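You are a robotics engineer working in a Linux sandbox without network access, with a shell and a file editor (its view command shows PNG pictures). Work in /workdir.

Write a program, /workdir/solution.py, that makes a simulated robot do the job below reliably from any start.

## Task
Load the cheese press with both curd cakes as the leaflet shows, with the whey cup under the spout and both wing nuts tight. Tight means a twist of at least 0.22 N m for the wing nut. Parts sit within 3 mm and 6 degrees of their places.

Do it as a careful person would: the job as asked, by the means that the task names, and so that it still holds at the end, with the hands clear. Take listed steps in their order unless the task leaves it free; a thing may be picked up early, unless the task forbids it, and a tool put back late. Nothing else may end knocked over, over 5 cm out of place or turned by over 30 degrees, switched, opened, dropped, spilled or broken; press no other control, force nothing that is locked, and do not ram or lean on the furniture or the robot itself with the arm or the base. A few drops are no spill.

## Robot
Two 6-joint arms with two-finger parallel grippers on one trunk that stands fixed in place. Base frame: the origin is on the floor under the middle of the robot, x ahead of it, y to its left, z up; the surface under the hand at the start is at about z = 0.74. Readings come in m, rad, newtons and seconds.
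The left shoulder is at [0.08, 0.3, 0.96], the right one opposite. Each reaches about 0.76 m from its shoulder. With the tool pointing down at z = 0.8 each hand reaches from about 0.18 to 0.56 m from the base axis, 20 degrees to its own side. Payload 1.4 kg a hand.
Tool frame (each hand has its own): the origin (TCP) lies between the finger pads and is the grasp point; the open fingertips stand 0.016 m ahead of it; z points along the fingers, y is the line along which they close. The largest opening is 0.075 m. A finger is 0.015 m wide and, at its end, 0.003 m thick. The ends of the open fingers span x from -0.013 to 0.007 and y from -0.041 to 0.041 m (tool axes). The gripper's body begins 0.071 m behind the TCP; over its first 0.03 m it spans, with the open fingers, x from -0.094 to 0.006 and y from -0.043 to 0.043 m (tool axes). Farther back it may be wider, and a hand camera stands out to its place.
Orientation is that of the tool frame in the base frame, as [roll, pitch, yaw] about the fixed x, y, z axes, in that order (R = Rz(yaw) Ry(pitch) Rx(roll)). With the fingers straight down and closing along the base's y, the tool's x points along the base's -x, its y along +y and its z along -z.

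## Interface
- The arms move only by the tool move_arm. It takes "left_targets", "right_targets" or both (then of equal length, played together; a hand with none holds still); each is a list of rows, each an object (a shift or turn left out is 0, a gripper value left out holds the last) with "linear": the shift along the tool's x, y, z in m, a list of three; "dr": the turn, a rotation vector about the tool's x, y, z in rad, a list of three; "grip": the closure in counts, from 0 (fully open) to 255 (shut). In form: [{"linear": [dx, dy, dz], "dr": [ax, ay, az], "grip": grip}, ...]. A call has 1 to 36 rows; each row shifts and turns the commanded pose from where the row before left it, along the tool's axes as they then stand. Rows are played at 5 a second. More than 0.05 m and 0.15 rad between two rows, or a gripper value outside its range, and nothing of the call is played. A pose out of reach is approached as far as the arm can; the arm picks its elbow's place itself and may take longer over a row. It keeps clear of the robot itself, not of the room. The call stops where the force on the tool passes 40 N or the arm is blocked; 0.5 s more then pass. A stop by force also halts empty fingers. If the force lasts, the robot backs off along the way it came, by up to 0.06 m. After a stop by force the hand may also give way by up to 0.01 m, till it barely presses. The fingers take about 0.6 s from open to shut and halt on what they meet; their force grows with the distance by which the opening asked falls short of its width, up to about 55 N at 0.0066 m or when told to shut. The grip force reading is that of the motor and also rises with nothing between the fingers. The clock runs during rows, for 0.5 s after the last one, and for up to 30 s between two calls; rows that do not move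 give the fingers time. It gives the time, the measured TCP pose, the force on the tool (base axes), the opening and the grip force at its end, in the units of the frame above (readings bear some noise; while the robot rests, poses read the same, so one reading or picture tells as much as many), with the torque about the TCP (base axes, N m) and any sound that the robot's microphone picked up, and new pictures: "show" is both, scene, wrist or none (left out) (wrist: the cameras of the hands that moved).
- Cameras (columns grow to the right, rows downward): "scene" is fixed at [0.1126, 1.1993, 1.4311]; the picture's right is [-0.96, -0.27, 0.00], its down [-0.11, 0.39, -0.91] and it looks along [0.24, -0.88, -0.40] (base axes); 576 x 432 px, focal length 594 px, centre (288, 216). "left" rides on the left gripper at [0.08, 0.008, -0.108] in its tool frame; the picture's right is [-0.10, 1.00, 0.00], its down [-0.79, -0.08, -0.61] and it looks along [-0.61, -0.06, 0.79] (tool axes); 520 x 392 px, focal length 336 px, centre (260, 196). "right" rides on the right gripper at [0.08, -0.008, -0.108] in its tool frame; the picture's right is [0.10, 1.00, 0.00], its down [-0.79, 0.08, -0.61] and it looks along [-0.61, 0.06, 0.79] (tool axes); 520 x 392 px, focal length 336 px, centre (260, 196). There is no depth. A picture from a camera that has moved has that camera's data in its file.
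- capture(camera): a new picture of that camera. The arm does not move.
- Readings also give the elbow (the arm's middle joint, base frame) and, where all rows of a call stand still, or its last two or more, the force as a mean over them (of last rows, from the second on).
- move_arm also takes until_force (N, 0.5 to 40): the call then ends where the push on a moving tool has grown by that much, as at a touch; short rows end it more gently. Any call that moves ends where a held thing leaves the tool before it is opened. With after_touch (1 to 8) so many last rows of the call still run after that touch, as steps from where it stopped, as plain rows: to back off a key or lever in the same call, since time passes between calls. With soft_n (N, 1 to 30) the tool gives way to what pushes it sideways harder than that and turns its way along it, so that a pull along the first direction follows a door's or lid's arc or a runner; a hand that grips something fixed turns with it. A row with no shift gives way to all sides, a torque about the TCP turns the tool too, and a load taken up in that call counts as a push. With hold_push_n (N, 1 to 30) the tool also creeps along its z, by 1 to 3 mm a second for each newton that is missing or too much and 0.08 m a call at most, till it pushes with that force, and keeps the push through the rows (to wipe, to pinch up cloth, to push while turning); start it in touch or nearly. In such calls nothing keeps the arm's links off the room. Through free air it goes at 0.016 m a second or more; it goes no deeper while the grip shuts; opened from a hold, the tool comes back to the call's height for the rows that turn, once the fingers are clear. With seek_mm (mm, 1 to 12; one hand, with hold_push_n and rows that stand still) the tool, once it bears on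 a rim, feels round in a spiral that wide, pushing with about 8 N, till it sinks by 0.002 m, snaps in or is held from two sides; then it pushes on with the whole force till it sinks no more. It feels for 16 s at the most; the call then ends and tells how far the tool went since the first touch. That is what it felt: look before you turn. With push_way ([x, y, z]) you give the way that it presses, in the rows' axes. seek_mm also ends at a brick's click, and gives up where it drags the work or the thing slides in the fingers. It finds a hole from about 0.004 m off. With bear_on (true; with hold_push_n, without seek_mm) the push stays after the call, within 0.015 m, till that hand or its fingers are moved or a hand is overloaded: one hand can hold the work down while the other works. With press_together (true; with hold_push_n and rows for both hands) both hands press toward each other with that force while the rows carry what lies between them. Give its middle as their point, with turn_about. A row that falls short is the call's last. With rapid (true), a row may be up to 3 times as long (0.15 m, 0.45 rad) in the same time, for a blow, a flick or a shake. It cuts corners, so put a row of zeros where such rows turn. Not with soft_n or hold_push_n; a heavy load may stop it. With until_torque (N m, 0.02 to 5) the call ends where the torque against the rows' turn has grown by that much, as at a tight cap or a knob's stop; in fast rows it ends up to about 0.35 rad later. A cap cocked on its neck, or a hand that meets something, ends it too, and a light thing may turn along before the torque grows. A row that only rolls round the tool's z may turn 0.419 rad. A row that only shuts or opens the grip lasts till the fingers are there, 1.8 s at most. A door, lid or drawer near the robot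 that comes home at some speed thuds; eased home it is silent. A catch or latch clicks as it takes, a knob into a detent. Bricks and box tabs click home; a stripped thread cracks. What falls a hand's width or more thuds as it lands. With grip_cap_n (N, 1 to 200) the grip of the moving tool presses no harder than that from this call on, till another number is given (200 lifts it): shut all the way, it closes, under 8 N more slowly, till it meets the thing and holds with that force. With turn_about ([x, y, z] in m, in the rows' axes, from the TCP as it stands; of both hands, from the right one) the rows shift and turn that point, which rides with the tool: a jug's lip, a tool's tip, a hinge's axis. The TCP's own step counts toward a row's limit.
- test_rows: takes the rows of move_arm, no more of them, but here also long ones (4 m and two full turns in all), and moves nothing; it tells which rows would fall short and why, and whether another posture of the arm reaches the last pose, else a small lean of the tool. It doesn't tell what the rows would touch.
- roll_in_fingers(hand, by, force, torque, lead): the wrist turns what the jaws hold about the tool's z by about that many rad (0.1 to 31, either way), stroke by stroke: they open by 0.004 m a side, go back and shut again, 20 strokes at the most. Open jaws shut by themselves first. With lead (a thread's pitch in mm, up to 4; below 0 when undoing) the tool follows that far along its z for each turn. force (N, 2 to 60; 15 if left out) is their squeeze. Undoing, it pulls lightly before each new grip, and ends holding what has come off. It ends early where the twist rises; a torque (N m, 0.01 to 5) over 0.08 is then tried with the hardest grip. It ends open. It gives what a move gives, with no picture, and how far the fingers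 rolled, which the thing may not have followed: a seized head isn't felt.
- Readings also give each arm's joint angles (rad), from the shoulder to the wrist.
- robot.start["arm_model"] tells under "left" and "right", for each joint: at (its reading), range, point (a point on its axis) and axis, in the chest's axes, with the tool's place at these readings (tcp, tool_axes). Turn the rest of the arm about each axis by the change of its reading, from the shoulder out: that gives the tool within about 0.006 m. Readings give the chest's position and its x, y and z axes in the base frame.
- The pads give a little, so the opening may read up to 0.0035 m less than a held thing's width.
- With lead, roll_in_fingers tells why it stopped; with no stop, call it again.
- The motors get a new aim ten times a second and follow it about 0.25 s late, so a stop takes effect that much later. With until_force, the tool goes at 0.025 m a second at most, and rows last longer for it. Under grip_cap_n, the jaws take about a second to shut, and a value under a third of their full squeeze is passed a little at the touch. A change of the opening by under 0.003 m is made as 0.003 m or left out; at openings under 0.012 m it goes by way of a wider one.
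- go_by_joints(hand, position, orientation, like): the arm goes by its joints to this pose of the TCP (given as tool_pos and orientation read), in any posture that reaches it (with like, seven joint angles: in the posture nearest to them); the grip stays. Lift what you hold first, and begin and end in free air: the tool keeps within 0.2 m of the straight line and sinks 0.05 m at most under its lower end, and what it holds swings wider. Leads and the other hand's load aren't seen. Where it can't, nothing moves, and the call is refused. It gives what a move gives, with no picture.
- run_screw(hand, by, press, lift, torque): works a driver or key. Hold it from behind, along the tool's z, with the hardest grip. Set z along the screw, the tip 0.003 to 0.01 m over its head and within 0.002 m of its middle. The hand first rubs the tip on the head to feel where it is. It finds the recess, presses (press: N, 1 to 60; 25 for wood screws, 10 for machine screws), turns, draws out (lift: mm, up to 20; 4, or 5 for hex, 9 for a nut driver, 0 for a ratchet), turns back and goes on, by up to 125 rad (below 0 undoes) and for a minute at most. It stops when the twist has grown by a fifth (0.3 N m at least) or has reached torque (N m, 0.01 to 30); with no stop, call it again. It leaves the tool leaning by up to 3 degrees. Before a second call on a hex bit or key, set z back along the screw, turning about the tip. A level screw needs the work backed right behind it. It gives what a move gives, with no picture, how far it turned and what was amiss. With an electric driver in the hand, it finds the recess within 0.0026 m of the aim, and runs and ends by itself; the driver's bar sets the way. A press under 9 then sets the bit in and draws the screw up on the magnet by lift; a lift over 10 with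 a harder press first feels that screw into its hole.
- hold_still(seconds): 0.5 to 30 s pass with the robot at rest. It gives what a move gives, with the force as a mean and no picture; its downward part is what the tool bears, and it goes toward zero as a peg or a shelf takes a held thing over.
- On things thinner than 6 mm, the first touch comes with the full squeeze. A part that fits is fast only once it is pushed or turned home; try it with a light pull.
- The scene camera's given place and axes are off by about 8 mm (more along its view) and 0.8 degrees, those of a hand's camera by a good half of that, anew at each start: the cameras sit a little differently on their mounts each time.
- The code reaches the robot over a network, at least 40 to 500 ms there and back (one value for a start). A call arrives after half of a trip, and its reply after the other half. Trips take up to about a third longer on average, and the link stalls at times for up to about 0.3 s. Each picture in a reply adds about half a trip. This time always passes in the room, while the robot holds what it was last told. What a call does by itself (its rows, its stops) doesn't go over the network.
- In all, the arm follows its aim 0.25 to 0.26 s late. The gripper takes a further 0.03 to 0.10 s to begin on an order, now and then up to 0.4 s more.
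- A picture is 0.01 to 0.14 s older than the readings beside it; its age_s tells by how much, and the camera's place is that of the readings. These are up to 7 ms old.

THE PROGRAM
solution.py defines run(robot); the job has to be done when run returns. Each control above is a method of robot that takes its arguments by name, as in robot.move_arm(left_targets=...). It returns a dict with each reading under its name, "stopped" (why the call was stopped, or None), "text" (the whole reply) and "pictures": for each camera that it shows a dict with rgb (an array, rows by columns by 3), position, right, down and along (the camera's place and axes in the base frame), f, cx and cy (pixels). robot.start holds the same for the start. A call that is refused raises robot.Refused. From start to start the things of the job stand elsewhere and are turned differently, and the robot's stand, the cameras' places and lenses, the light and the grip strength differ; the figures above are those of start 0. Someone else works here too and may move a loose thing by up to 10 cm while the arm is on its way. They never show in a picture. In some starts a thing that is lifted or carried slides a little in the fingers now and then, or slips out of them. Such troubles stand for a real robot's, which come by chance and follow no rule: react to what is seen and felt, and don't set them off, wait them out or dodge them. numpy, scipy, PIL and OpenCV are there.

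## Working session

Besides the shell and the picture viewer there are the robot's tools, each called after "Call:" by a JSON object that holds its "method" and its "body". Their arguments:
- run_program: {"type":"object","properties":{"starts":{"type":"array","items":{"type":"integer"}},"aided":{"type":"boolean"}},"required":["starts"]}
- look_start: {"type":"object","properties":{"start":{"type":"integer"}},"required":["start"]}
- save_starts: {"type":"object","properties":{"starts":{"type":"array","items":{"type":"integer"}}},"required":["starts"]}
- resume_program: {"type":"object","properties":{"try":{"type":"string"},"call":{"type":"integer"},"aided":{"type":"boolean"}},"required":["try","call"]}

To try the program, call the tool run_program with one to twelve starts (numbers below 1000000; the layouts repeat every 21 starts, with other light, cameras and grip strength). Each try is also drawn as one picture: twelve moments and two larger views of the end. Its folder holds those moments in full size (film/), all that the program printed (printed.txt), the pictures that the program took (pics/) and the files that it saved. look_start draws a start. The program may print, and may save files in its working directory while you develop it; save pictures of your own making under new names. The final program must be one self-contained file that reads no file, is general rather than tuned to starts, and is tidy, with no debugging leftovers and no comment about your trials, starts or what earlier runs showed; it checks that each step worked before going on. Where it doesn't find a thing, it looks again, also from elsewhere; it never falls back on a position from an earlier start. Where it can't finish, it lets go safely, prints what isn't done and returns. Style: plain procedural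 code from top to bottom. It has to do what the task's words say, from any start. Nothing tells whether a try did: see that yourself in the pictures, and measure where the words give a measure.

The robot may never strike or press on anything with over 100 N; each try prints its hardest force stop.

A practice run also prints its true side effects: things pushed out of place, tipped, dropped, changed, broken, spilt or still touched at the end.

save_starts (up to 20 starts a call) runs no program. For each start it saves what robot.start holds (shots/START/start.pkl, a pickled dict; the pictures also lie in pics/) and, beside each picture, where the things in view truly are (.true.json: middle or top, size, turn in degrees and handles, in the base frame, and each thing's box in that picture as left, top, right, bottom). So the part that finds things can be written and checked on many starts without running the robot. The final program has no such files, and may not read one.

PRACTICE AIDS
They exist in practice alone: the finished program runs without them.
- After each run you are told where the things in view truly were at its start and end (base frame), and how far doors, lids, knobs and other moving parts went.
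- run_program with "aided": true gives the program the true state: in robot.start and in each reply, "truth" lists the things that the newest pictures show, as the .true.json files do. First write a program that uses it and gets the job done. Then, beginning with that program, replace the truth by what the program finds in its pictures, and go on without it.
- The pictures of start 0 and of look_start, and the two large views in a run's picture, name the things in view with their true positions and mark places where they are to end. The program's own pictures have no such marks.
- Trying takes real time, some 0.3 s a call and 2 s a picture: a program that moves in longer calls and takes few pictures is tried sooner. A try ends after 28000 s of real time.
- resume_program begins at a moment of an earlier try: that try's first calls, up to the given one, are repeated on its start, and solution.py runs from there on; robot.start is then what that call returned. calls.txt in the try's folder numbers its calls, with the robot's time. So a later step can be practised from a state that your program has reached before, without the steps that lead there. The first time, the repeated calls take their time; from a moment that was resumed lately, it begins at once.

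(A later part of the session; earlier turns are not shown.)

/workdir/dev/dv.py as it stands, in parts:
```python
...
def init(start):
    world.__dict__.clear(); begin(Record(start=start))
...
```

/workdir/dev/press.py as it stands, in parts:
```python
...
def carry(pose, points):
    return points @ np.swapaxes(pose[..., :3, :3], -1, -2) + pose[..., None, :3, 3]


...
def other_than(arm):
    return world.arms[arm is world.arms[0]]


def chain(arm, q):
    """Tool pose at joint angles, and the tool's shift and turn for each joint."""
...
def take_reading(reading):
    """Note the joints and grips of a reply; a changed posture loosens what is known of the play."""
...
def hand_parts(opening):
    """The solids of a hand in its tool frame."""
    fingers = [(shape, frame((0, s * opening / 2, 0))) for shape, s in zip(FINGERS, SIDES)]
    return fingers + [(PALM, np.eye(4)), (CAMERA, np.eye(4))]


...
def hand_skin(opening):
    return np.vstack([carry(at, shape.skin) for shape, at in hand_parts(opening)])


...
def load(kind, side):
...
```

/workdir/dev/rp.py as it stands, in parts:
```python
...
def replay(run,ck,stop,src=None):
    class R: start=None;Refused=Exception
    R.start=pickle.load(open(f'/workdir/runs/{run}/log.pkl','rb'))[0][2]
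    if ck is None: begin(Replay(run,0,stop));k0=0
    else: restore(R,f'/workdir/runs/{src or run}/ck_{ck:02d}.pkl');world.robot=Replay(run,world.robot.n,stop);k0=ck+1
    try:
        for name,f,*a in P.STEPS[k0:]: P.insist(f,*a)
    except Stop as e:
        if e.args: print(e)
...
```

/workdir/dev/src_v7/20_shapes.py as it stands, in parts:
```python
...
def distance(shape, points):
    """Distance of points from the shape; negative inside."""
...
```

Call:
{"method": "run_program", "body": {"starts": [200,201,202,203,204,205,206,207], "aided": true}}

```text
start 200: the program ran to its end; ended at 358 s after 151 calls; force stops 0; side effects: none; picture: runs/040_start200/film.png
truly, at the start (base frame, m): whey pan middle [0.574, 0.299, 0.749], turned -98.0 degrees; cheese mould middle [0.325, 0.207, 0.775], turned -101.0 degrees; curd cake middle [0.36, -0.122, 0.774], turned -72.0 degrees; wooden follower middle [0.622, -0.152, 0.767], turned -124.0 degrees; cheese mould middle [0.421, 0.257, 0.775], turned -77.0 degrees; curd cake middle [0.385, -0.202, 0.774], turned -72.0 degrees; wooden follower middle [0.525, -0.268, 0.767], turned -64.0 degrees; pressure bar middle [0.479, -0.384, 0.748], turned -5.0 degrees; whey cup middle [0.406, 0.395, 0.762], turned -98.0 degrees; wing nut middle [0.425, -0.47, 0.751], turned -75.0 degrees; wing nut middle [0.48, -0.482, 0.751], turned -114.0 degrees; curd board middle [0.373, -0.162, 0.746], turned -72.0 degrees
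truly, at the end (base frame, m): whey pan middle [0.574, 0.299, 0.749], turned -98.0 degrees; cheese mould middle [0.325, 0.207, 0.775], turned -101.0 degrees; curd cake middle [0.36, -0.122, 0.774], turned -72.0 degrees; wooden follower middle [0.622, -0.152, 0.767], turned -124.0 degrees; cheese mould middle [0.421, 0.257, 0.775], turned -77.0 degrees; curd cake middle [0.385, -0.202, 0.774], turned -72.0 degrees; wooden follower middle [0.525, -0.268, 0.767], turned -64.0 degrees; pressure bar middle [0.479, -0.383, 0.748], turned -5.0 degrees; whey cup middle [0.406, 0.395, 0.762], turned -98.0 degrees; wing nut middle [0.538, -0.1, 0.943], turned 51.0 degrees; wing nut middle [0.394, -0.408, 0.751], turned -40.0 degrees; curd board middle [0.373, -0.162, 0.746], turned -72.0 degrees
[61 t=149 w=209] DROP nut est [ 505.3 -319.4  867.8] yaw -67.1 tilt 1.4 | true [ 515. -317.  868.] yaw -67.0 tilt 1
Mishap: test drop.
Mishap: the nut is not where it was.
[92 t=227 w=317] DROP nut est [ 453.9 -394.9  895.2] yaw 73.3 tilt 52.1 | true [ 463. -393.  895.] yaw -106.0 tilt 52
Mishap: test drop.
[149 t=349 w=488] ALL DONE

start 201: the program ran to its end; ended at 758 s after 329 calls; force stops 0; side effects: none; picture: runs/040_start201/film.png
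truly, at the start (base frame, m): whey pan middle [0.592, 0.277, 0.749], turned -73.0 degrees; cheese mould middle [0.35, 0.266, 0.775], turned -94.0 degrees; curd cake middle [0.335, -0.125, 0.774], turned -58.0 degrees; wooden follower middle [0.538, -0.162, 0.767], turned -104.0 degrees; cheese mould middle [0.446, 0.267, 0.775], turned -114.0 degrees; curd cake middle [0.381, -0.196, 0.774], turned -58.0 degrees; wooden follower middle [0.547, -0.267, 0.767], turned -104.0 degrees; pressure bar middle [0.591, -0.398, 0.748], turned 0.0 degrees; whey cup middle [0.529, 0.465, 0.762], turned -106.0 degrees; wing nut middle [0.419, -0.484, 0.751], turned -65.0 degrees; wing nut middle [0.469, -0.472, 0.751], turned -107.0 degrees; curd board middle [0.358, -0.16, 0.746], turned -58.0 degrees; press leaflet middle [0.736, -0.125, 0.873], turned -99.0 degrees
truly, at the end (base frame, m): whey pan middle [0.592, 0.277, 0.749], turned -73.0 degrees; cheese mould middle [0.35, 0.266, 0.775], turned -94.0 degrees; curd cake middle [0.335, -0.125, 0.774], turned -58.0 degrees; wooden follower middle [0.538, -0.162, 0.767], turned -104.0 degrees; cheese mould middle [0.446, 0.267, 0.775], turned -114.0 degrees; curd cake middle [0.381, -0.196, 0.774], turned -58.0 degrees; wooden follower middle [0.547, -0.267, 0.767], turned -104.0 degrees; pressure bar middle [0.591, -0.398, 0.748], turned 0.0 degrees; whey cup middle [0.529, 0.465, 0.762], turned -106.0 degrees; wing nut middle [0.538, -0.1, 0.943], turned 103.0 degrees; wing nut middle [0.469, -0.472, 0.751], turned -107.0 degrees; curd board middle [0.358, -0.16, 0.746], turned -58.0 degrees; press leaflet middle [0.736, -0.125, 0.873], turned -99.0 degrees
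[62 t=135 w=213] DROP nut est [ 475.5 -243.7  995.3] yaw -61.4 tilt 61.8 | true [ 480. -242.  996.] yaw -61.0 tilt 62
Mishap: test drop.
Mishap: the fingers missed the nut.
Mishap: the nut is not where it was.
Mishap: the right arm cannot reach that far.
Mishap: the right arm does not come up.
[254 t=575 w=918] DROP nut est [494.8  -9.3 915.7] yaw 125.2 tilt 44.2 | true [499.  -8. 916.] yaw 129.0 tilt 46
Mishap: test drop.
[327 t=749 w=1152] ALL DONE

start 202: the program ran to its end; ended at 259 s after 125 calls; force stops 0; side effects: press nut is still touched; picture: runs/040_start202/film.png
truly, at the start (base frame, m): whey pan middle [0.656, 0.293, 0.749], turned -103.0 degrees; cheese mould middle [0.352, 0.222, 0.775], turned -67.0 degrees; curd cake middle [0.377, -0.18, 0.774], turned -113.0 degrees; wooden follower middle [0.543, -0.188, 0.767], turned -103.0 degrees; cheese mould middle [0.487, 0.24, 0.775], turned -62.0 degrees; curd cake middle [0.345, -0.257, 0.774], turned -113.0 degrees; wooden follower middle [0.601, -0.285, 0.767], turned -63.0 degrees; pressure bar middle [0.51, -0.392, 0.748], turned -8.0 degrees; whey cup middle [0.515, 0.479, 0.762], turned -89.0 degrees; wing nut middle [0.368, -0.5, 0.751], turned -106.0 degrees; wing nut middle [0.543, -0.482, 0.751], turned -53.0 degrees; curd board middle [0.361, -0.219, 0.746], turned -113.0 degrees; press leaflet middle [0.764, -0.045, 0.873], turned -86.0 degrees
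truly, at the end (base frame, m): whey pan middle [0.656, 0.293, 0.749], turned -103.0 degrees; cheese mould middle [0.352, 0.222, 0.775], turned -67.0 degrees; curd cake middle [0.377, -0.18, 0.774], turned -113.0 degrees; wooden follower middle [0.543, -0.188, 0.767], turned -103.0 degrees; cheese mould middle [0.487, 0.24, 0.775], turned -62.0 degrees; curd cake middle [0.345, -0.257, 0.774], turned -113.0 degrees; wooden follower middle [0.601, -0.285, 0.767], turned -63.0 degrees; pressure bar middle [0.51, -0.393, 0.748], turned -8.0 degrees; whey cup middle [0.515, 0.479, 0.762], turned -89.0 degrees; wing nut middle [0.368, -0.5, 0.751], turned -106.0 degrees; wing nut middle [0.539, -0.103, 0.977], turned 81.0 degrees; press leaflet middle [0.764, -0.045, 0.873], turned -86.0 degrees; curd board middle [0.361, -0.219, 0.746], turned -113.0 degrees
[62 t=128 w=200] DROP nut est [ 557.  -334.5  857.6] yaw -54.4 tilt 5.0 | true [ 566. -333.  858.] yaw -54.0 tilt 4
Mishap: test drop.
Mishap: the left arm fell short of its aim.
Mishap: the left arm fell short of its aim.
Mishap: the left arm fell short of its aim.
Mishap: the left arm fell short of its aim.
Mishap: the left arm fell short of its aim.
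Mishap: the left arm fell short of its aim.
Mishap: the left arm fell short of its aim.
Mishap: the left arm fell short of its aim.
[107 t=240 w=404] NOT DONE the right nut
Mishap: the left arm fell short of its aim.
Mishap: the left arm fell short of its aim.
Mishap: the left arm fell short of its aim.
Mishap: the left arm fell short of its aim.
Mishap: the left arm fell short of its aim.
Mishap: the left arm fell short of its aim.
Mishap: the left arm fell short of its aim.
Mishap: the left arm fell short of its aim.
Mishap: the left arm fell short of its aim.

start 203: the program ran to its end; ended at 319 s after 113 calls; force stops 0; side effects: none; picture: runs/040_start203/film.png
truly, at the start (base frame, m): whey pan middle [0.63, 0.269, 0.749], turned -71.0 degrees; cheese mould middle [0.49, 0.312, 0.775], turned -107.0 degrees; curd cake middle [0.42, -0.209, 0.774], turned -80.0 degrees; wooden follower middle [0.677, -0.227, 0.767], turned -97.0 degrees; cheese mould middle [0.475, 0.188, 0.775], turned -98.0 degrees; curd cake middle [0.434, -0.292, 0.774], turned -80.0 degrees; wooden follower middle [0.543, -0.3, 0.767], turned -84.0 degrees; pressure bar middle [0.57, -0.392, 0.748], turned 5.0 degrees; whey cup middle [0.459, 0.396, 0.762], turned -71.0 degrees; wing nut middle [0.367, -0.471, 0.751], turned -54.0 degrees; wing nut middle [0.465, -0.469, 0.751], turned -52.0 degrees; curd board middle [0.427, -0.25, 0.746], turned -80.0 degrees
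truly, at the end (base frame, m): whey pan middle [0.63, 0.269, 0.749], turned -71.0 degrees; cheese mould middle [0.49, 0.312, 0.775], turned -107.0 degrees; curd cake middle [0.42, -0.209, 0.774], turned -80.0 degrees; wooden follower middle [0.677, -0.227, 0.767], turned -97.0 degrees; cheese mould middle [0.475, 0.188, 0.775], turned -98.0 degrees; curd cake middle [0.434, -0.292, 0.774], turned -80.0 degrees; wooden follower middle [0.32, 0.001, 0.767], turned -13.0 degrees; pressure bar middle [0.57, -0.392, 0.748], turned 5.0 degrees; whey cup middle [0.459, 0.396, 0.762], turned -71.0 degrees; wing nut middle [0.594, -0.235, 0.749], turned -24.0 degrees; curd board middle [0.427, -0.25, 0.746], turned -80.0 degrees
[63 t=133 w=209] DROP nut est [ 572.6 -290.2  927.5] yaw -64.6 tilt 49.5 | true [ 561. -288.  928.] yaw -65.0 tilt 50
Mishap: test drop.
Mishap: the right arm cannot reach that far.
Mishap: the nut is not where it was.
Mishap: there is no room to take the nut that way.
Mishap: there is no way to take the nut.
Mishap: there is no way to take the nut.
Mishap: there is no way to take the nut.
Mishap: there is no way to take the nut.
Mishap: there is no way to take the nut.
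[112 t=283 w=729] NOT DONE the right nut

start 204: the program ran to its end; ended at 562 s after 199 calls; force stops 0; side effects: none; picture: runs/040_start204/film.png
truly, at the start (base frame, m): whey pan middle [0.568, 0.263, 0.749], turned -80.0 degrees; cheese mould middle [0.386, 0.345, 0.775], turned -116.0 degrees; curd cake middle [0.366, -0.144, 0.774], turned -94.0 degrees; wooden follower middle [0.489, -0.173, 0.767], turned -53.0 degrees; cheese mould middle [0.428, 0.226, 0.775], turned -118.0 degrees; curd cake middle [0.36, -0.228, 0.774], turned -94.0 degrees; wooden follower middle [0.486, -0.269, 0.767], turned -66.0 degrees; pressure bar middle [0.588, -0.399, 0.748], turned 2.0 degrees; whey cup middle [0.528, 0.456, 0.762], turned -116.0 degrees; wing nut middle [0.424, -0.474, 0.751], turned -52.0 degrees; wing nut middle [0.609, -0.507, 0.751], turned -87.0 degrees; curd board middle [0.363, -0.186, 0.746], turned -94.0 degrees
truly, at the end (base frame, m): whey pan middle [0.568, 0.263, 0.749], turned -80.0 degrees; cheese mould middle [0.386, 0.345, 0.775], turned -116.0 degrees; curd cake middle [0.366, -0.144, 0.774], turned -94.0 degrees; wooden follower middle [0.489, -0.173, 0.767], turned -53.0 degrees; cheese mould middle [0.428, 0.226, 0.775], turned -118.0 degrees; curd cake middle [0.36, -0.228, 0.774], turned -94.0 degrees; wooden follower middle [0.486, -0.269, 0.767], turned -66.0 degrees; pressure bar middle [0.592, -0.399, 0.748], turned 2.0 degrees; whey cup middle [0.528, 0.456, 0.762], turned -116.0 degrees; wing nut middle [0.719, -0.255, 0.749], turned -154.0 degrees; wing nut middle [0.52, -0.476, 0.751], turned -83.0 degrees; curd board middle [0.363, -0.186, 0.746], turned -94.0 degrees
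Mishap: the right arm stopped in row 7 (right hand): the held thing left the tool; the commanded pose is now the measured one.
Mishap: the fingers missed the nut.
Mishap: the nut is not where it was.
Mishap: the nut does not sit in its place.
[185 t=465 w=769] DROP nut est [ 533.2 -105.8  981.1] yaw 88.2 tilt 47.4 | true [ 547. -103.  982.] yaw 88.0 tilt 55
Mishap: test drop.
Mishap: there is no way to take the nut.
Mishap: there is no way to take the nut.
Mishap: there is no way to take the nut.
Mishap: there is no way to take the nut.
[198 t=527 w=1048] NOT DONE the right nut

start 205: the program ran to its end; ended at 623 s after 207 calls; force stops 0; side effects: none; picture: runs/040_start205/film.png
truly, at the start (base frame, m): whey pan middle [0.566, 0.279, 0.749], turned -83.0 degrees; cheese mould middle [0.401, 0.34, 0.775], turned -74.0 degrees; curd cake middle [0.445, -0.23, 0.774], turned -93.0 degrees; wooden follower middle [0.633, -0.238, 0.767], turned -91.0 degrees; cheese mould middle [0.392, 0.229, 0.775], turned -78.0 degrees; curd cake middle [0.44, -0.314, 0.774], turned -93.0 degrees; wooden follower middle [0.556, -0.195, 0.767], turned -109.0 degrees; pressure bar middle [0.532, -0.395, 0.748], turned 0.0 degrees; whey cup middle [0.518, 0.462, 0.762], turned -122.0 degrees; wing nut middle [0.317, -0.375, 0.751], turned -56.0 degrees; wing nut middle [0.609, -0.457, 0.751], turned -74.0 degrees; curd board middle [0.442, -0.272, 0.746], turned -93.0 degrees
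truly, at the end (base frame, m): whey pan middle [0.566, 0.279, 0.749], turned -83.0 degrees; cheese mould middle [0.401, 0.34, 0.775], turned -74.0 degrees; curd cake middle [0.445, -0.23, 0.774], turned -93.0 degrees; wooden follower middle [0.633, -0.238, 0.767], turned -91.0 degrees; cheese mould middle [0.392, 0.229, 0.775], turned -78.0 degrees; curd cake middle [0.44, -0.314, 0.774], turned -93.0 degrees; wooden follower middle [0.556, -0.195, 0.767], turned -109.0 degrees; pressure bar middle [0.532, -0.395, 0.748], turned 0.0 degrees; wing nut middle [0.317, -0.375, 0.751], turned -56.0 degrees; wing nut middle [0.559, 0.059, 0.811], turned 173.0 degrees; curd board middle [0.442, -0.272, 0.746], turned -93.0 degrees
[61 t=133 w=208] DROP nut est [ 510.6 -280.3  998.8] yaw -66.0 tilt 52.8 | true [ 518. -275.  999.] yaw -67.0 tilt 53
Mishap: test drop.
Mishap: the left arm fell short of its aim.
[108 t=312 w=548] DROP nut est [475.3 -11.9 933.1] yaw 82.5 tilt 20.9 | true [482.  -9. 933.] yaw -99.0 tilt 23
Mishap: test drop.
Mishap: the nut is not where it was.
Mishap: the right arm fell short of its aim.
Mishap: the fingers missed the nut.
Mishap: the fingers missed the nut.
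Mishap: the nut is not where it was.
Mishap: the left arm did not get to where it was sent.
[204 t=613 w=937] NOT DONE the right nut

start 206: the program ran to its end; ended at 784 s after 321 calls; force stops 0; side effects: none; picture: runs/040_start206/film.png
truly, at the start (base frame, m): whey pan middle [0.563, 0.232, 0.749], turned -103.0 degrees; cheese mould middle [0.325, 0.234, 0.775], turned -106.0 degrees; curd cake middle [0.352, -0.133, 0.774], turned -60.0 degrees; wooden follower middle [0.605, -0.237, 0.767], turned -89.0 degrees; cheese mould middle [0.425, 0.226, 0.775], turned -119.0 degrees; curd cake middle [0.394, -0.206, 0.774], turned -60.0 degrees; wooden follower middle [0.517, -0.222, 0.767], turned -88.0 degrees; pressure bar middle [0.591, -0.39, 0.748], turned -3.0 degrees; whey cup middle [0.357, 0.328, 0.762], turned -70.0 degrees; wing nut middle [0.405, -0.449, 0.751], turned -62.0 degrees; wing nut middle [0.491, -0.469, 0.751], turned -119.0 degrees; curd board middle [0.373, -0.169, 0.746], turned -60.0 degrees
truly, at the end (base frame, m): whey pan middle [0.563, 0.232, 0.749], turned -103.0 degrees; cheese mould middle [0.325, 0.234, 0.775], turned -106.0 degrees; curd cake middle [0.352, -0.133, 0.774], turned -60.0 degrees; wooden follower middle [0.605, -0.237, 0.767], turned -89.0 degrees; cheese mould middle [0.425, 0.226, 0.775], turned -119.0 degrees; curd cake middle [0.394, -0.206, 0.774], turned -60.0 degrees; wooden follower middle [0.517, -0.222, 0.767], turned -88.0 degrees; pressure bar middle [0.591, -0.39, 0.748], turned -3.0 degrees; whey cup middle [0.357, 0.328, 0.762], turned -70.0 degrees; wing nut middle [0.538, -0.1, 0.943], turned 164.0 degrees; wing nut middle [0.491, -0.469, 0.751],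 turned -119.0 degrees; curd board middle [0.373, -0.169, 0.746], turned -60.0 degrees
[105 t=210 w=309] DROP nut est [ 512.3 -279.7  930.9] yaw -60.9 tilt 55.9 | true [ 512. -275.  931.] yaw -60.0 tilt 57
Mishap: test drop.
Mishap: the nut is not where it was.
Mishap: the nut is not where it was.
Mishap: the fingers missed the nut.
Mishap: the fingers missed the nut.
Mishap: the nut is not where it was.
Mishap: the fingers missed the nut.
Mishap: the nut is not where it was.
[319 t=774 w=1138] ALL DONE

start 207: the program ran to its end; ended at 368 s after 176 calls; force stops 0; side effects: none; picture: runs/040_start207/film.png
truly, at the start (base frame, m): whey pan middle [0.562, 0.335, 0.749], turned -96.0 degrees; cheese mould middle [0.419, 0.346, 0.775], turned -83.0 degrees; curd cake middle [0.365, -0.124, 0.774], turned -92.0 degrees; wooden follower middle [0.597, -0.17, 0.767], turned -107.0 degrees; cheese mould middle [0.358, 0.24, 0.775], turned -70.0 degrees; curd cake middle [0.362, -0.208, 0.774], turned -92.0 degrees; wooden follower middle [0.502, -0.185, 0.767], turned -83.0 degrees; pressure bar middle [0.544, -0.33, 0.748], turned -4.0 degrees; whey cup middle [0.485, 0.521, 0.762], turned -92.0 degrees; wing nut middle [0.37, -0.314, 0.751], turned -78.0 degrees; wing nut middle [0.525, -0.424, 0.751], turned -117.0 degrees; curd board middle [0.363, -0.166, 0.746], turned -92.0 degrees; press leaflet middle [0.798, 0.176, 0.873], turned -76.0 degrees
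truly, at the end (base frame, m): whey pan middle [0.562, 0.335, 0.749], turned -96.0 degrees; cheese mould middle [0.419, 0.346, 0.775], turned -83.0 degrees; curd cake middle [0.365, -0.124, 0.774], turned -92.0 degrees; wooden follower middle [0.601, -0.172, 0.767], turned -106.0 degrees; cheese mould middle [0.358, 0.24, 0.775], turned -70.0 degrees; curd cake middle [0.362, -0.208, 0.774], turned -92.0 degrees; wooden follower middle [0.502, -0.185, 0.767], turned -83.0 degrees; pressure bar middle [0.544, -0.33, 0.748], turned -4.0 degrees; whey cup middle [0.485, 0.521, 0.762], turned -92.0 degrees; wing nut middle [0.37, -0.314, 0.751], turned -78.0 degrees; wing nut middle [0.538, -0.05, 0.943], turned 140.0 degrees; curd board middle [0.363, -0.166, 0.746], turned -92.0 degrees
[60 t=118 w=174] DROP nut est [ 565.7 -289.4  851.6] yaw 86.2 tilt 0.8 | true [ 561. -291.  852.] yaw -96.0 tilt 1
Mishap: test drop.
[82 t=165 w=228] DROP nut est [ 536.6 -149.8  924.1] yaw 142.0 tilt 56.1 | true [ 533. -154.  925.] yaw -40.0 tilt 57
Mishap: test drop.
[174 t=359 w=556] ALL DONE
```

```bash
cd /workdir; tail -42 runs/040_start202/trace.txt | head -24 | cut -c1-200; python3 - <<'EOF'
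import pickle,numpy as np
np.set_printoptions(precision=3,suppress=True,linewidth=170)
L=pickle.load(open('/workdir/runs/040_start202/log.pkl','rb'))
for k in range(88,104):
    m,kw,r=L[k]
    t=r['text']
    i=t.find('out of reach')
    print(k,m,[ (a,len(b)) for a,b in kw.items() if a.endswith('targets')],np.array(r['left_joint angles']) if 'left_joint angles' in r else '',t[max(0,i-120):i+200].replace('\n',' | ') if i>=0 else '')
EOF
```

```text
[82 t=201 w=351]  look r bar0.98 nut0.93
[84 t=205 w=354]  settle True 2 calls [ 0.   0.4 -0.3] [-2.  7.  0.]
[85 t=206 w=355]  grip (0.049999999999999996,) -> 0.0503 0.0
[88 t=211 w=361]  settle False 3 calls [1.8 0.1 2.7] [-3.  1. -2.]
[89 t=213 w=363]  grip (0, 20) -> 0.0425 17.4
[91 t=215 w=368]  look r bar1.00 nut0.93 nut est [ 485.2 -355.9  771.6] yaw -12.9 tilt 90.6 | true [ 493. -357.  771.] yaw -12.0 tilt 90
[91 t=215 w=368]  TAKEN nut est [ 485.2 -355.9  771.6] yaw -12.9 tilt 90.6 | true [ 493. -357.  771.] yaw -12.0 tilt 90
[93 t=225 w=382]  TROUBLE the left arm fell short of its aim < insist load put watch_rod travel follow play
[94 t=227 w=384]  grip (0.0747,) -> 0.0751 0.1
[95 t=228 w=385]  TROUBLE the left arm fell short of its aim < insist empty_hands draw_back follow play
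[96 t=229 w=387]  grip (0.0751,) -> 0.0751 0.0
[97 t=230 w=388]  TROUBLE the left arm fell short of its aim < insist empty_hands draw_back follow play
[98 t=231 w=390]  grip (0.0751,) -> 0.0751 0.1
[99 t=232 w=391]  TROUBLE the left arm fell short of its aim < insist empty_hands draw_back follow play
[100 t=233 w=393]  grip (0.0751,) -> 0.0751 0.0
[101 t=234 w=394]  TROUBLE the left arm fell short of its aim < insist empty_hands draw_back follow play
[102 t=235 w=396]  grip (0.0751,) -> 0.0751 0.1
[103 t=236 w=398]  TROUBLE the left arm fell short of its aim < insist empty_hands draw_back follow play
[104 t=237 w=400]  grip (0.0751,) -> 0.0751 0.0
[105 t=238 w=401]  TROUBLE the left arm fell short of its aim < insist empty_hands draw_back follow play
[106 t=239 w=403]  grip (0.0751,) -> 0.0751 0.0
[107 t=240 w=404]  TROUBLE the left arm fell short of its aim < insist empty_hands draw_back follow play
[107 t=240 w=404] NOT DONE the right nut
[108 t=241 w=406]  grip (0.0751,) -> 0.0751 0.2
88 move_arm [('right_targets', 5)] [-0.056  0.005  0.     1.813  1.056  1.573 -0.026] 
89 move_arm [('right_targets', 3)] [-0.056  0.005  0.     1.813  1.056  1.573 -0.026] 
90 move_arm [('right_targets', 8)] [-0.056  0.005  0.     1.813  1.056  1.573 -0.026] 
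91 capture []  
92 move_arm [('right_targets', 25)] [-0.056  0.005  0.     1.813  1.056  1.573 -0.026] 
93 move_arm [('left_targets', 19)] [ 0.628  0.379  0.     1.415  0.665  1.553 -0.01 ] ce: 0.1 | left_joint angles: [0.628, 0.379, 0.0, 1.415, 0.665, 1.553, -0.01] | left_elbow: [0.155, 0.2309, 1.205] | left hand out of reach, approached as far as the arm can: row 15 (row 15: the arm would meet the other arm; short by 0.007 m and 0.017 rad) | right_tool_pos: [0.5084, -0.094, 0.992] | right_orientation: [0.436, 1.4
94 move_arm [('left_targets', 3)] [ 0.628  0.379  0.     1.415  0.663  1.553 -0.01 ] 
95 move_arm [('left_targets', 11)] [ 0.628  0.379  0.     1.417  0.663  1.553 -0.01 ] ce: 0.0 | left_joint angles: [0.628, 0.379, 0.0, 1.417, 0.663, 1.553, -0.01] | left_elbow: [0.155, 0.2309, 1.205] | left hand out of reach, approached as far as the arm can: row 1 (row 1: the arm would meet the other arm; short by 0.006 m and 0.0 rad) | right_tool_pos: [0.5084, -0.0941, 0.9921] | right_orientation: [0.438, 1.458
96 move_arm [('left_targets', 3)] [ 0.628  0.379  0.     1.415  0.663  1.553 -0.01 ] 
97 move_arm [('left_targets', 11)] [ 0.628  0.379  0.     1.415  0.663  1.553 -0.01 ] ce: 0.1 | left_joint angles: [0.628, 0.379, 0.0, 1.415, 0.663, 1.553, -0.01] | left_elbow: [0.155, 0.2309, 1.205] | left hand out of reach, approached as far as the arm can: row 1 (row 1: the arm would meet the other arm; short by 0.008 m and 0.017 rad) | right_tool_pos: [0.5085, -0.0942, 0.9921] | right_orientation: [0.44, 1.45
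98 move_arm [('left_targets', 3)] [ 0.628  0.379  0.     1.415  0.661  1.553 -0.01 ] 
99 move_arm [('left_targets', 11)] [ 0.628  0.379  0.     1.415  0.661  1.553 -0.01 ] ce: 0.0 | left_joint angles: [0.628, 0.379, 0.0, 1.415, 0.661, 1.553, -0.01] | left_elbow: [0.155, 0.2309, 1.205] | left hand out of reach, approached as far as the arm can: row 1 (row 1: the arm would meet the other arm; short by 0.008 m and 0.017 rad) | right_tool_pos: [0.5085, -0.0942, 0.9922] | right_orientation: [0.441, 1.4
100 move_arm [('left_targets', 3)] [ 0.628  0.38   0.     1.415  0.661  1.553 -0.01 ] 
101 move_arm [('left_targets', 11)] [ 0.628  0.38   0.     1.415  0.661  1.553 -0.01 ] rce: 0.1 | left_joint angles: [0.628, 0.38, 0.0, 1.415, 0.661, 1.553, -0.01] | left_elbow: [0.155, 0.2309, 1.205] | left hand out of reach, approached as far as the arm can: row 1 (row 1: the arm would meet the other arm; short by 0.008 m and 0.017 rad) | right_tool_pos: [0.5085, -0.0942, 0.9922] | right_orientation: [0.441, 1.4
102 move_arm [('left_targets', 3)] [ 0.628  0.38   0.     1.415  0.661  1.553 -0.01 ] 
103 move_arm [('left_targets', 11)] [ 0.628  0.38   0.     1.415  0.661  1.553 -0.01 ] rce: 0.1 | left_joint angles: [0.628, 0.38, 0.0, 1.415, 0.661, 1.553, -0.01] | left_elbow: [0.155, 0.2309, 1.205] | left hand out of reach, approached as far as the arm can: row 1 (row 1: the arm would meet the other arm; short by 0.008 m and 0.017 rad) | right_tool_pos: [0.5085, -0.0943, 0.9922] | right_orientation: [0.443, 1.4
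```

```bash
cd /workdir; sed -n 110,135p dev/src/30_arm.py; grep -n "fell short" runs/0[34]*/trace.txt | grep -v 040_start202 | cut -c1-210
```

```text
        miss = np.c_[poses[:, :3, 3] - now[:, :3, 3], turn_of(poses @ np.swapaxes(now * (1, 1, 1, 0), 1, 2))] * weight
        if np.abs(miss).max() < 1e-5:
            break
        rates = rates * weight[:, None]
        across = np.swapaxes(rates, 1, 2)
        step = np.linalg.solve(across @ rates + 2e-5 * np.eye(6), across @ miss[..., None])[..., 0]
        q = np.clip(q + step / np.maximum(1, np.abs(step).max(1, keepdims=True) / 0.4), low, high)
    room = np.minimum(q - low - (0, 0, 0.1, 0, 0, 0), high - q).min(1) - 0.06
    return q, np.where(norm(miss, axis=1) < 3e-4, room, -1.0)


def take_reading(reading):
    """Note the joints and grips of a reply; a changed posture loosens what is known of the play."""
    world.reading = reading
    for arm in world.arms:
        q = np.array(reading[arm.name + '_joint angles'])[JOINTS]
        change = np.abs(q - arm.q)
        kept = np.exp(-norm(change) - 0.15 * np.minimum(change / 0.004, 1) ** 2)
        play = arm.index[PLAY]
        world.cov[play] *= kept[:, None]
        world.cov[:, play] *= kept
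        world.cov[play, play] += (1 - kept ** 2) * PLAY_SPREAD ** 2
        arm.errors[PLAY] *= kept
        arm.q, arm.opening = q, reading[arm.name + '_grip_width']


runs/039_start203/trace.txt:467:[833 t=1844 w=2742]  TROUBLE the right arm fell short of its aim < insist tighten_nuts screw stroke settle follow play
runs/040_start201/trace.txt:177:[264 t=630 w=1021]  TROUBLE the right arm fell short of its aim < insist find_again spot_fallen confirm look_over travel follow play
runs/040_start205/trace.txt:57:[100 t=286 w=501]  TROUBLE the left arm fell short of its aim < insist load put watch_rod travel follow play
runs/040_start205/trace.txt:93:[139 t=438 w=721]  TROUBLE the right arm fell short of its aim < insist load fetch take travel follow play
```

```bash
cd /workdir/dev; cat > t_meet.py <<'EOF'
from rp import *
import re
for run,n in (('040_start202',93),('040_start205',100),('040_start205',139),('040_start201',264),('039_start203',833)):
    L=pickle.load(open(f'/workdir/runs/{run}/log.pkl','rb'))
    init(L[0][2]);r=L[n][2];take_reading(r)
    t=r['text'];i=t.find('out of reach');print(run,n,t[i-12:i+150].split('\n')[0])
    for a in world.arms:
        T=chain(a,a.q)[0];o=other_than(a);To=chain(o,o.q)[0]
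        d=[distance(sh,carry(inv(To@at),carry(T,hand_skin(a.opening)))).min() for sh,at in hand_parts(o.opening)]
        print('  ',a.name,a.q,(T[:3,3]*1e3).round(),'z',T[:3,2],'to parts of other',np.round(np.array(d)*1e3))
EOF
python3 t_meet.py; sed -n 76,110p src/20_shapes.py | head -5; grep -n "def distance" -A16 src/20_shapes.py
```

```text
040_start202 93 ]
   left [ 0.63  0.38  1.42  0.67  1.55 -0.01] [ 452.   12. 1001.] z [ 0.51 -0.38 -0.77] to parts of other [  4.  49. -18.  22.]
   right [ 0.75  0.54  2.1  -1.31  2.71 -0.17] [507. -94. 998.] z [ 0.91 -0.39  0.11] to parts of other [58. -7. -5. 40.]
040_start205 100 ]
   left [ 0.64  0.31  1.5   0.57  1.64 -0.01] [ 455.   18. 1014.] z [ 0.6  -0.36 -0.71] to parts of other [22. 48. -2. 30.]
   right [ 0.69  0.47  2.07 -0.99  2.57 -0.05] [529. -98. 995.] z [ 0.95 -0.31  0.03] to parts of other [59. -3.  3. 44.]
040_start205 139 
   left [-0.03 -0.03  1.83  0.98  1.63 -0.04] [366. 322. 992.] z [ 0.36  0.07 -0.93] to parts of other [194. 121. 106. 143.]
   right [ 0.82  1.06  0.74  1.22  1.75 -2.03] [485.  56. 873.] z [ 0.23 -0.03 -0.97] to parts of other [220. 115. 133. 157.]
040_start201 264 
   left [-0.05  0.02  1.81  1.02  1.57  0.01] [363. 315. 982.] z [ 0.3   0.02 -0.95] to parts of other [173. 258. 167. 206.]
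   right [ 0.61  1.09  0.36  1.45  1.46 -0.21] [469.  -3. 936.] z [ 0.15  0.23 -0.96] to parts of other [271. 199. 188. 218.]
039_start203 833 
   left [-0.07 -0.02  1.82  1.06  1.59  0.01] [350. 322. 988.] z [ 0.29  0.04 -0.96] to parts of other [355. 311. 385. 419.]
   right [ 0.09  1.29  0.31  1.17  0.23 -1.1 ] [599. -96. 948.] z [-0.    0.98 -0.22] to parts of other [452. 411. 371. 395.]
def squeezed(shape, along, ratio):
    return Record(**{**vars(shape), 'squeeze': np.eye(3) - (1 - ratio) * np.outer(along, along)})


def outline(shape, eye):
116:def distance(shape, points):
117-    """Distance of points from the shape; negative inside."""
118-    to_blocks = (np.tensordot(points, shape.planes[..., :3], (1, 2)) + shape.planes[..., 3]).max(2)
119-    x, y, inner, outer, z0, z1 = shape.tubes.T
120-    radius = np.hypot(points[:, :1] - x, points[:, 1:2] - y)
121-    side = np.maximum(radius - outer, np.where(inner > 0, inner - radius, -1))
122-    end = np.maximum(z0 - points[:, 2:], points[:, 2:] - z1)
123-    to_tubes = np.where(np.minimum(side, end) > 0, np.hypot(side, end), np.maximum(side, end))
124-    return np.hstack([to_blocks, to_tubes]).min(1)
125-
126-
```

```bash
cd /workdir; for s in 201 203 204; do echo == $s; awk '/CHECKPOINT 00/{p=1} p' runs/040_start$s/trace.txt | grep "TAKE\|TROUBLE\|grip (0,\|FOUND\|RESTING\|SETDOWN\|PUT\|SWIVEL\|DROP\|settle False" | cut -c1-200 | sed 's/ w=[0-9]*//; s/the commanded pose is now the measured one//' | head -42; done
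```

```text
== 201
[46 t=81]  TAKE nut r 1.1 w44 l35 h21 nut est [ 416.  -485.2  751. ] yaw -68.8 tilt 0.0 | true [ 419. -484.  751.] yaw -65.0 tilt 0
[58 t=124]  grip (0, 20) -> 0.0426 19.7
[60 t=126]  TAKEN nut est [ 413.9 -484.   776.7] yaw -65.8 tilt 0.2 | true [ 418. -483.  777.] yaw -65.0 tilt 0
[62 t=135] DROP nut est [ 475.5 -243.7  995.3] yaw -61.4 tilt 61.8 | true [ 480. -242.  996.] yaw -61.0 tilt 62
[63 t=136]  TROUBLE test drop < insist load put
[64 t=141]  grip (0, 20) -> 0.0 16.5
[75 t=198]  FOUND nut est [ 359.5 -303.4  749. ] yaw -48.3 tilt 125.0 | true [ 363. -303.  748.] yaw -48.0 tilt 125
[75 t=198]  TAKE nut r 9.2 w43 l45 h41 nut est [ 359.5 -303.4  749. ] yaw -48.3 tilt 125.0 | true [ 363. -303.  748.] yaw -48.0 tilt 125
[89 t=226]  grip (0, 20) -> 0.0426 17.5
[91 t=228]  TAKEN nut est [ 360.5 -303.6  772.8] yaw -48.1 tilt 125.1 | true [ 363. -303.  772.] yaw -48.0 tilt 125
[91 t=228]  RESTING [336. 130. 748.] tilt 90 hand z [ 0.09  0.15 -0.98]
[98 t=249]  SETDOWN nut est [329.7 120.  748.7] yaw -26.7 tilt 89.8 | true [332. 120. 749.] yaw -30.0 tilt 90
[98 t=249]  TAKE nut l 1.6 w43 l35 h61 nut est [329.7 120.  748.7] yaw -26.7 tilt 89.8 | true [332. 120. 749.] yaw -30.0 tilt 90
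[112 t=282]  settle False 3 calls [ 0.6 -0.4  4.1] [ 1. -4.  4.]
[113 t=285]  grip (0, 20) -> 0.0118 18.2
[113 t=285]  TROUBLE the fingers missed the nut < insist load fetch take shut_on
[115 t=289]  TAKE nut l 2.3 w43 l35 h59 nut est [329.8 120.  749. ] yaw -27.4 tilt 90.1 | true [328. 132. 749.] yaw -59.0 tilt 90
[118 t=295]  TROUBLE the nut is not where it was < insist load fetch take sight
[129 t=351]  FOUND nut est [325.5 131.4 748.7] yaw -59.3 tilt 91.3 | true [328. 132. 749.] yaw -59.0 tilt 90
[129 t=351]  TAKE nut l 7.4 w43 l12 h-27 nut est [325.5 131.4 748.7] yaw -59.3 tilt 91.3 | true [328. 132. 749.] yaw -59.0 tilt 90
[142 t=377]  settle False 3 calls [ 0.8 -1.4  3.4] [ 1. -4. -1.]
[143 t=379]  grip (0, 20) -> 0.0426 16.7
[145 t=381]  TAKEN nut est [325.1 132.  772.3] yaw -59.2 tilt 90.5 | true [328. 132. 772.] yaw -59.0 tilt 90
[145 t=381]  RESTING [294. -10. 749.] tilt 90 hand z [-0.04 -0.08 -1.  ]
[153 t=404]  SETDOWN nut est [303.6  -0.7 749.6] yaw 149.2 tilt 89.6 | true [307.   0. 749.] yaw 150.0 tilt 90
[153 t=404]  TAKE nut r 1.5 w43 l6 h-155 nut est [303.6  -0.7 749.6] yaw 149.2 tilt 89.6 | true [307.   0. 749.] yaw 150.0 tilt 90
[166 t=431]  settle False 3 calls [1.4 2.  1.3] [  0. -10.   5.]
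[167 t=433]  grip (0, 20) -> 0.0422 17.5
[169 t=435]  TAKEN nut est [303.9  -1.4 772.7] yaw 149.5 tilt 90.0 | true [308.  -1. 772.] yaw 149.0 tilt 90
[218 t=510]  settle False 4 calls [ 0.4 -1.3  2.4] [-5. 59. 18.]
[224 t=519]  settle False 4 calls [ 0.2 -0.7  1.8] [-6. 60. 22.]
[230 t=528]  settle False 4 calls [ 0.6 -0.6  1.7] [-7. 61. 26.]
[236 t=537]  settle False 4 calls [1.1 0.2 3.8] [-2. 53. 34.]
[242 t=545]  settle False 4 calls [0.7 1.3 3.3] [-4. 56. 38.]
[242 t=545]  TROUBLE the right arm cannot reach that far < insist load put sink through
[243 t=547]  grip (0, 20) -> 0.0418 16.4
[247 t=555]  TROUBLE the right arm does not come up < insist empty_hands rise
[250 t=561]  grip (0, 20) -> 0.0418 17.2
[253 t=568]  RESTING [294. -10. 749.] tilt 88 hand z [ 0.13  0.22 -0.97]
[254 t=575]  TROUBLE the right arm cannot reach that far < insist empty_hands set_down travel
[254 t=575] DROP nut est [494.8  -9.3 915.7] yaw 125.2 tilt 44.2 | true [499.  -8. 916.] yaw 129.0 tilt 46
[255 t=577]  TROUBLE test drop < insist empty_hands set_down
== 203
[46 t=80]  TAKE nut r 1.3 w44 l40 h35 nut est [ 477.6 -471.2  751. ] yaw -55.3 tilt 0.0 | true [ 465. -469.  751.] yaw -52.0 tilt 0
[59 t=123]  grip (0, 20) -> 0.0427 19.1
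[61 t=126]  TAKEN nut est [ 478.2 -471.7  774.1] yaw -52.0 tilt 0.4 | true [ 466. -470.  774.] yaw -52.0 tilt 0
[63 t=133] DROP nut est [ 572.6 -290.2  927.5] yaw -64.6 tilt 49.5 | true [ 561. -288.  928.] yaw -65.0 tilt 50
[64 t=135]  TROUBLE test drop < insist load put
[65 t=140]  grip (0, 20) -> 0.0 13.7
[76 t=195]  FOUND nut est [ 606.5 -234.7  748.7] yaw 155.9 tilt 90.5 | true [ 594. -235.  749.] yaw -24.0 tilt 90
[76 t=195]  TAKE nut r 16.1 w43 l40 h75 nut est [ 606.5 -234.7  748.7] yaw 155.9 tilt 90.5 | true [ 594. -235.  749.] yaw -24.0 tilt 90
[79 t=204]  TROUBLE the right arm cannot reach that far < insist load fetch take travel
[79 t=204]  TAKE follower r 0.6 w22 l30 h20 follower est [ 558.9 -297.1  767. ] yaw 0.0 tilt 0.0 | true [ 542. -300.  767.] yaw -83.0 tilt 0
[92 t=234]  grip (0, 25) -> 0.0209 23.9
[94 t=236]  TAKEN follower est [ 555.9 -299.4  792. ] yaw -0.2 tilt 0.3 | true [ 543. -300.  791.] yaw -83.0 tilt 0
[101 t=251]  SETDOWN follower est [331.4   0.8 766.5] yaw 70.0 tilt 0.4 | true [320.   1. 767.] yaw -13.0 tilt 0
[101 t=251]  TAKE nut r 17.2 w43 l30 h81 nut est [ 609.7 -232.   749.1] yaw 156.9 tilt 90.8
[104 t=262]  TROUBLE the nut is not where it was < insist load fetch take sight
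[107 t=270]  FOUND nut est [ 606.5 -234.4  749. ] yaw 156.7 tilt 90.8 | true [ 594. -235.  749.] yaw -24.0 tilt 90
[107 t=270]  TAKE nut r 16.4 w43 l25 h84 nut est [ 606.5 -234.4  749. ] yaw 156.7 tilt 90.8 | true [ 594. -235.  749.] yaw -24.0 tilt 90
[112 t=283]  TROUBLE there is no room to take the nut that way < insist load fetch take
[112 t=283]  TAKE NONE nut est [ 624.6 -237.5  749.7] yaw 155.7 tilt 90.8 | true [ 594. -235.  749.] yaw -24.0 tilt 90
[112 t=283]  TROUBLE there is no way to take the nut < insist load fetch take
[112 t=283]  TAKE NONE nut est [ 624.6 -237.5  749.7] yaw 155.7 tilt 90.8 | true [ 594. -235.  749.] yaw -24.0 tilt 90
[112 t=283]  TROUBLE there is no way to take the nut < insist load fetch take
[112 t=283]  TAKE NONE nut est [ 624.6 -237.5  749.7] yaw 155.7 tilt 90.8 | true [ 594. -235.  749.] yaw -24.0 tilt 90
[112 t=283]  TROUBLE there is no way to take the nut < insist load fetch take
[112 t=283]  TAKE NONE nut est [ 624.6 -237.5  749.7] yaw 155.7 tilt 90.8 | true [ 594. -235.  749.] yaw -24.0 tilt 90
[112 t=283]  TROUBLE there is no way to take the nut < insist load fetch take
[112 t=283]  TAKE NONE nut est [ 624.6 -237.5  749.7] yaw 155.7 tilt 90.8 | true [ 594. -235.  749.] yaw -24.0 tilt 90
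[112 t=283]  TROUBLE there is no way to take the nut < insist load fetch take
== 204
[46 t=75]  TAKE nut r 1.2 w44 l35 h35 nut est [ 408.6 -476.8  751. ] yaw -54.8 tilt 0.0 | true [ 424. -474.  751.] yaw -52.0 tilt 0
[55 t=112]  grip (0, 20) -> 0.0428 16.2
[57 t=114]  TAKEN nut est [ 407.3 -476.9  775.3] yaw -52.7 tilt 0.4 | true [ 423. -474.  775.] yaw -52.0 tilt 0
[58 t=118]  TROUBLE the right arm stopped in row 7 (right hand): the held thing left the tool;  < insist load put follow play
[59 t=119]  grip (0, 20) -> 0.0 32.5
[70 t=172]  FOUND nut est [ 435.9 -437.5  748.6] yaw -34.5 tilt 90.5 | true [ 450. -434.  749.] yaw -33.0 tilt 90
[70 t=172]  TAKE nut r 1.6 w43 l17 h80 nut est [ 435.9 -437.5  748.6] yaw -34.5 tilt 90.5 | true [ 450. -434.  749.] yaw -33.0 tilt 90
[84 t=196]  settle False 3 calls [0.5 0.9 3.1] [ 5. -2.  1.]
[85 t=200]  grip (0, 20) -> 0.0118 17.4
[85 t=200]  TROUBLE the fingers missed the nut < insist load fetch take shut_on
[87 t=204]  TAKE nut r 2.2 w43 l17 h81 nut est [ 435.9 -437.6  748.6] yaw -34.2 tilt 90.4 | true [ 465. -430.  749.] yaw 7.0 tilt 90
[90 t=209]  TROUBLE the nut is not where it was < insist load fetch take sight
[121 t=351]  FOUND nut est [ 449.9 -433.3  749.3] yaw 7.2 tilt 90.2 | true [ 465. -430.  749.] yaw 7.0 tilt 90
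[121 t=351]  TAKE nut r 2.0 w43 l9 h151 nut est [ 449.9 -433.3  749.3] yaw 7.2 tilt 90.2 | true [ 465. -430.  749.] yaw 7.0 tilt 90
[133 t=370]  settle False 5 calls [ 3.  -1.3  2. ] [-4. -4.  6.]
[137 t=376]  settle False 3 calls [ 0.5 -0.3  3. ] [-2. -4.  0.]
[138 t=378]  grip (0, 20) -> 0.0426 16.6
[140 t=380]  TAKEN nut est [ 447.7 -433.5  773.1] yaw 7.1 tilt 90.6 | true [ 465. -430.  772.] yaw 7.0 tilt 90
[148 t=399]  settle False 4 calls [-0.6 -0.4 -1.8] [-11.  13.   2.]
[169 t=432]  TROUBLE the nut does not sit in its place < insist load put check_seat
[169 t=432]  TAKE nut r 3.7 w44 l42 h-12 nut est [ 525.9 -104.8  942.9] yaw 79.0 tilt 8.1 | true [ 538. -100.  943.] yaw 79.0 tilt 0
[181 t=456]  grip (0, 20) -> 0.0426 16.3
[183 t=459]  TAKEN nut est [ 524.6 -104.7  968.4] yaw 79.2 tilt 8.6 | true [ 538. -100.  968.] yaw 79.0 tilt 0
[185 t=465] DROP nut est [ 533.2 -105.8  981.1] yaw 88.2 tilt 47.4 | true [ 547. -103.  982.] yaw 88.0 tilt 55
[186 t=467]  TROUBLE test drop < insist load put
[187 t=472]  grip (0, 20) -> 0.0 0.0
[198 t=527]  FOUND nut est [ 708.2 -259.9  750.8] yaw 25.6 tilt 90.1 | true [ 719. -255.  749.] yaw -154.0 tilt 90
[198 t=527]  TAKE NONE nut est [ 708.2 -259.9  750.8] yaw 25.6 tilt 90.1 | true [ 719. -255.  749.] yaw -154.0 tilt 90
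[198 t=527]  TROUBLE there is no way to take the nut < insist load fetch take
[198 t=527]  TAKE NONE nut est [ 708.2 -259.9  750.8] yaw 25.6 tilt 90.1 | true [ 719. -255.  749.] yaw -154.0 tilt 90
[198 t=527]  TROUBLE there is no way to take the nut < insist load fetch take
[198 t=527]  TAKE NONE nut est [ 708.2 -259.9  750.8] yaw 25.6 tilt 90.1 | true [ 719. -255.  749.] yaw -154.0 tilt 90
[198 t=527]  TROUBLE there is no way to take the nut < insist load fetch take
[198 t=527]  TAKE NONE nut est [ 708.2 -259.9  750.8] yaw 25.6 tilt 90.1 | true [ 719. -255.  749.] yaw -154.0 tilt 90
[198 t=527]  TROUBLE there is no way to take the nut < insist load fetch take
```

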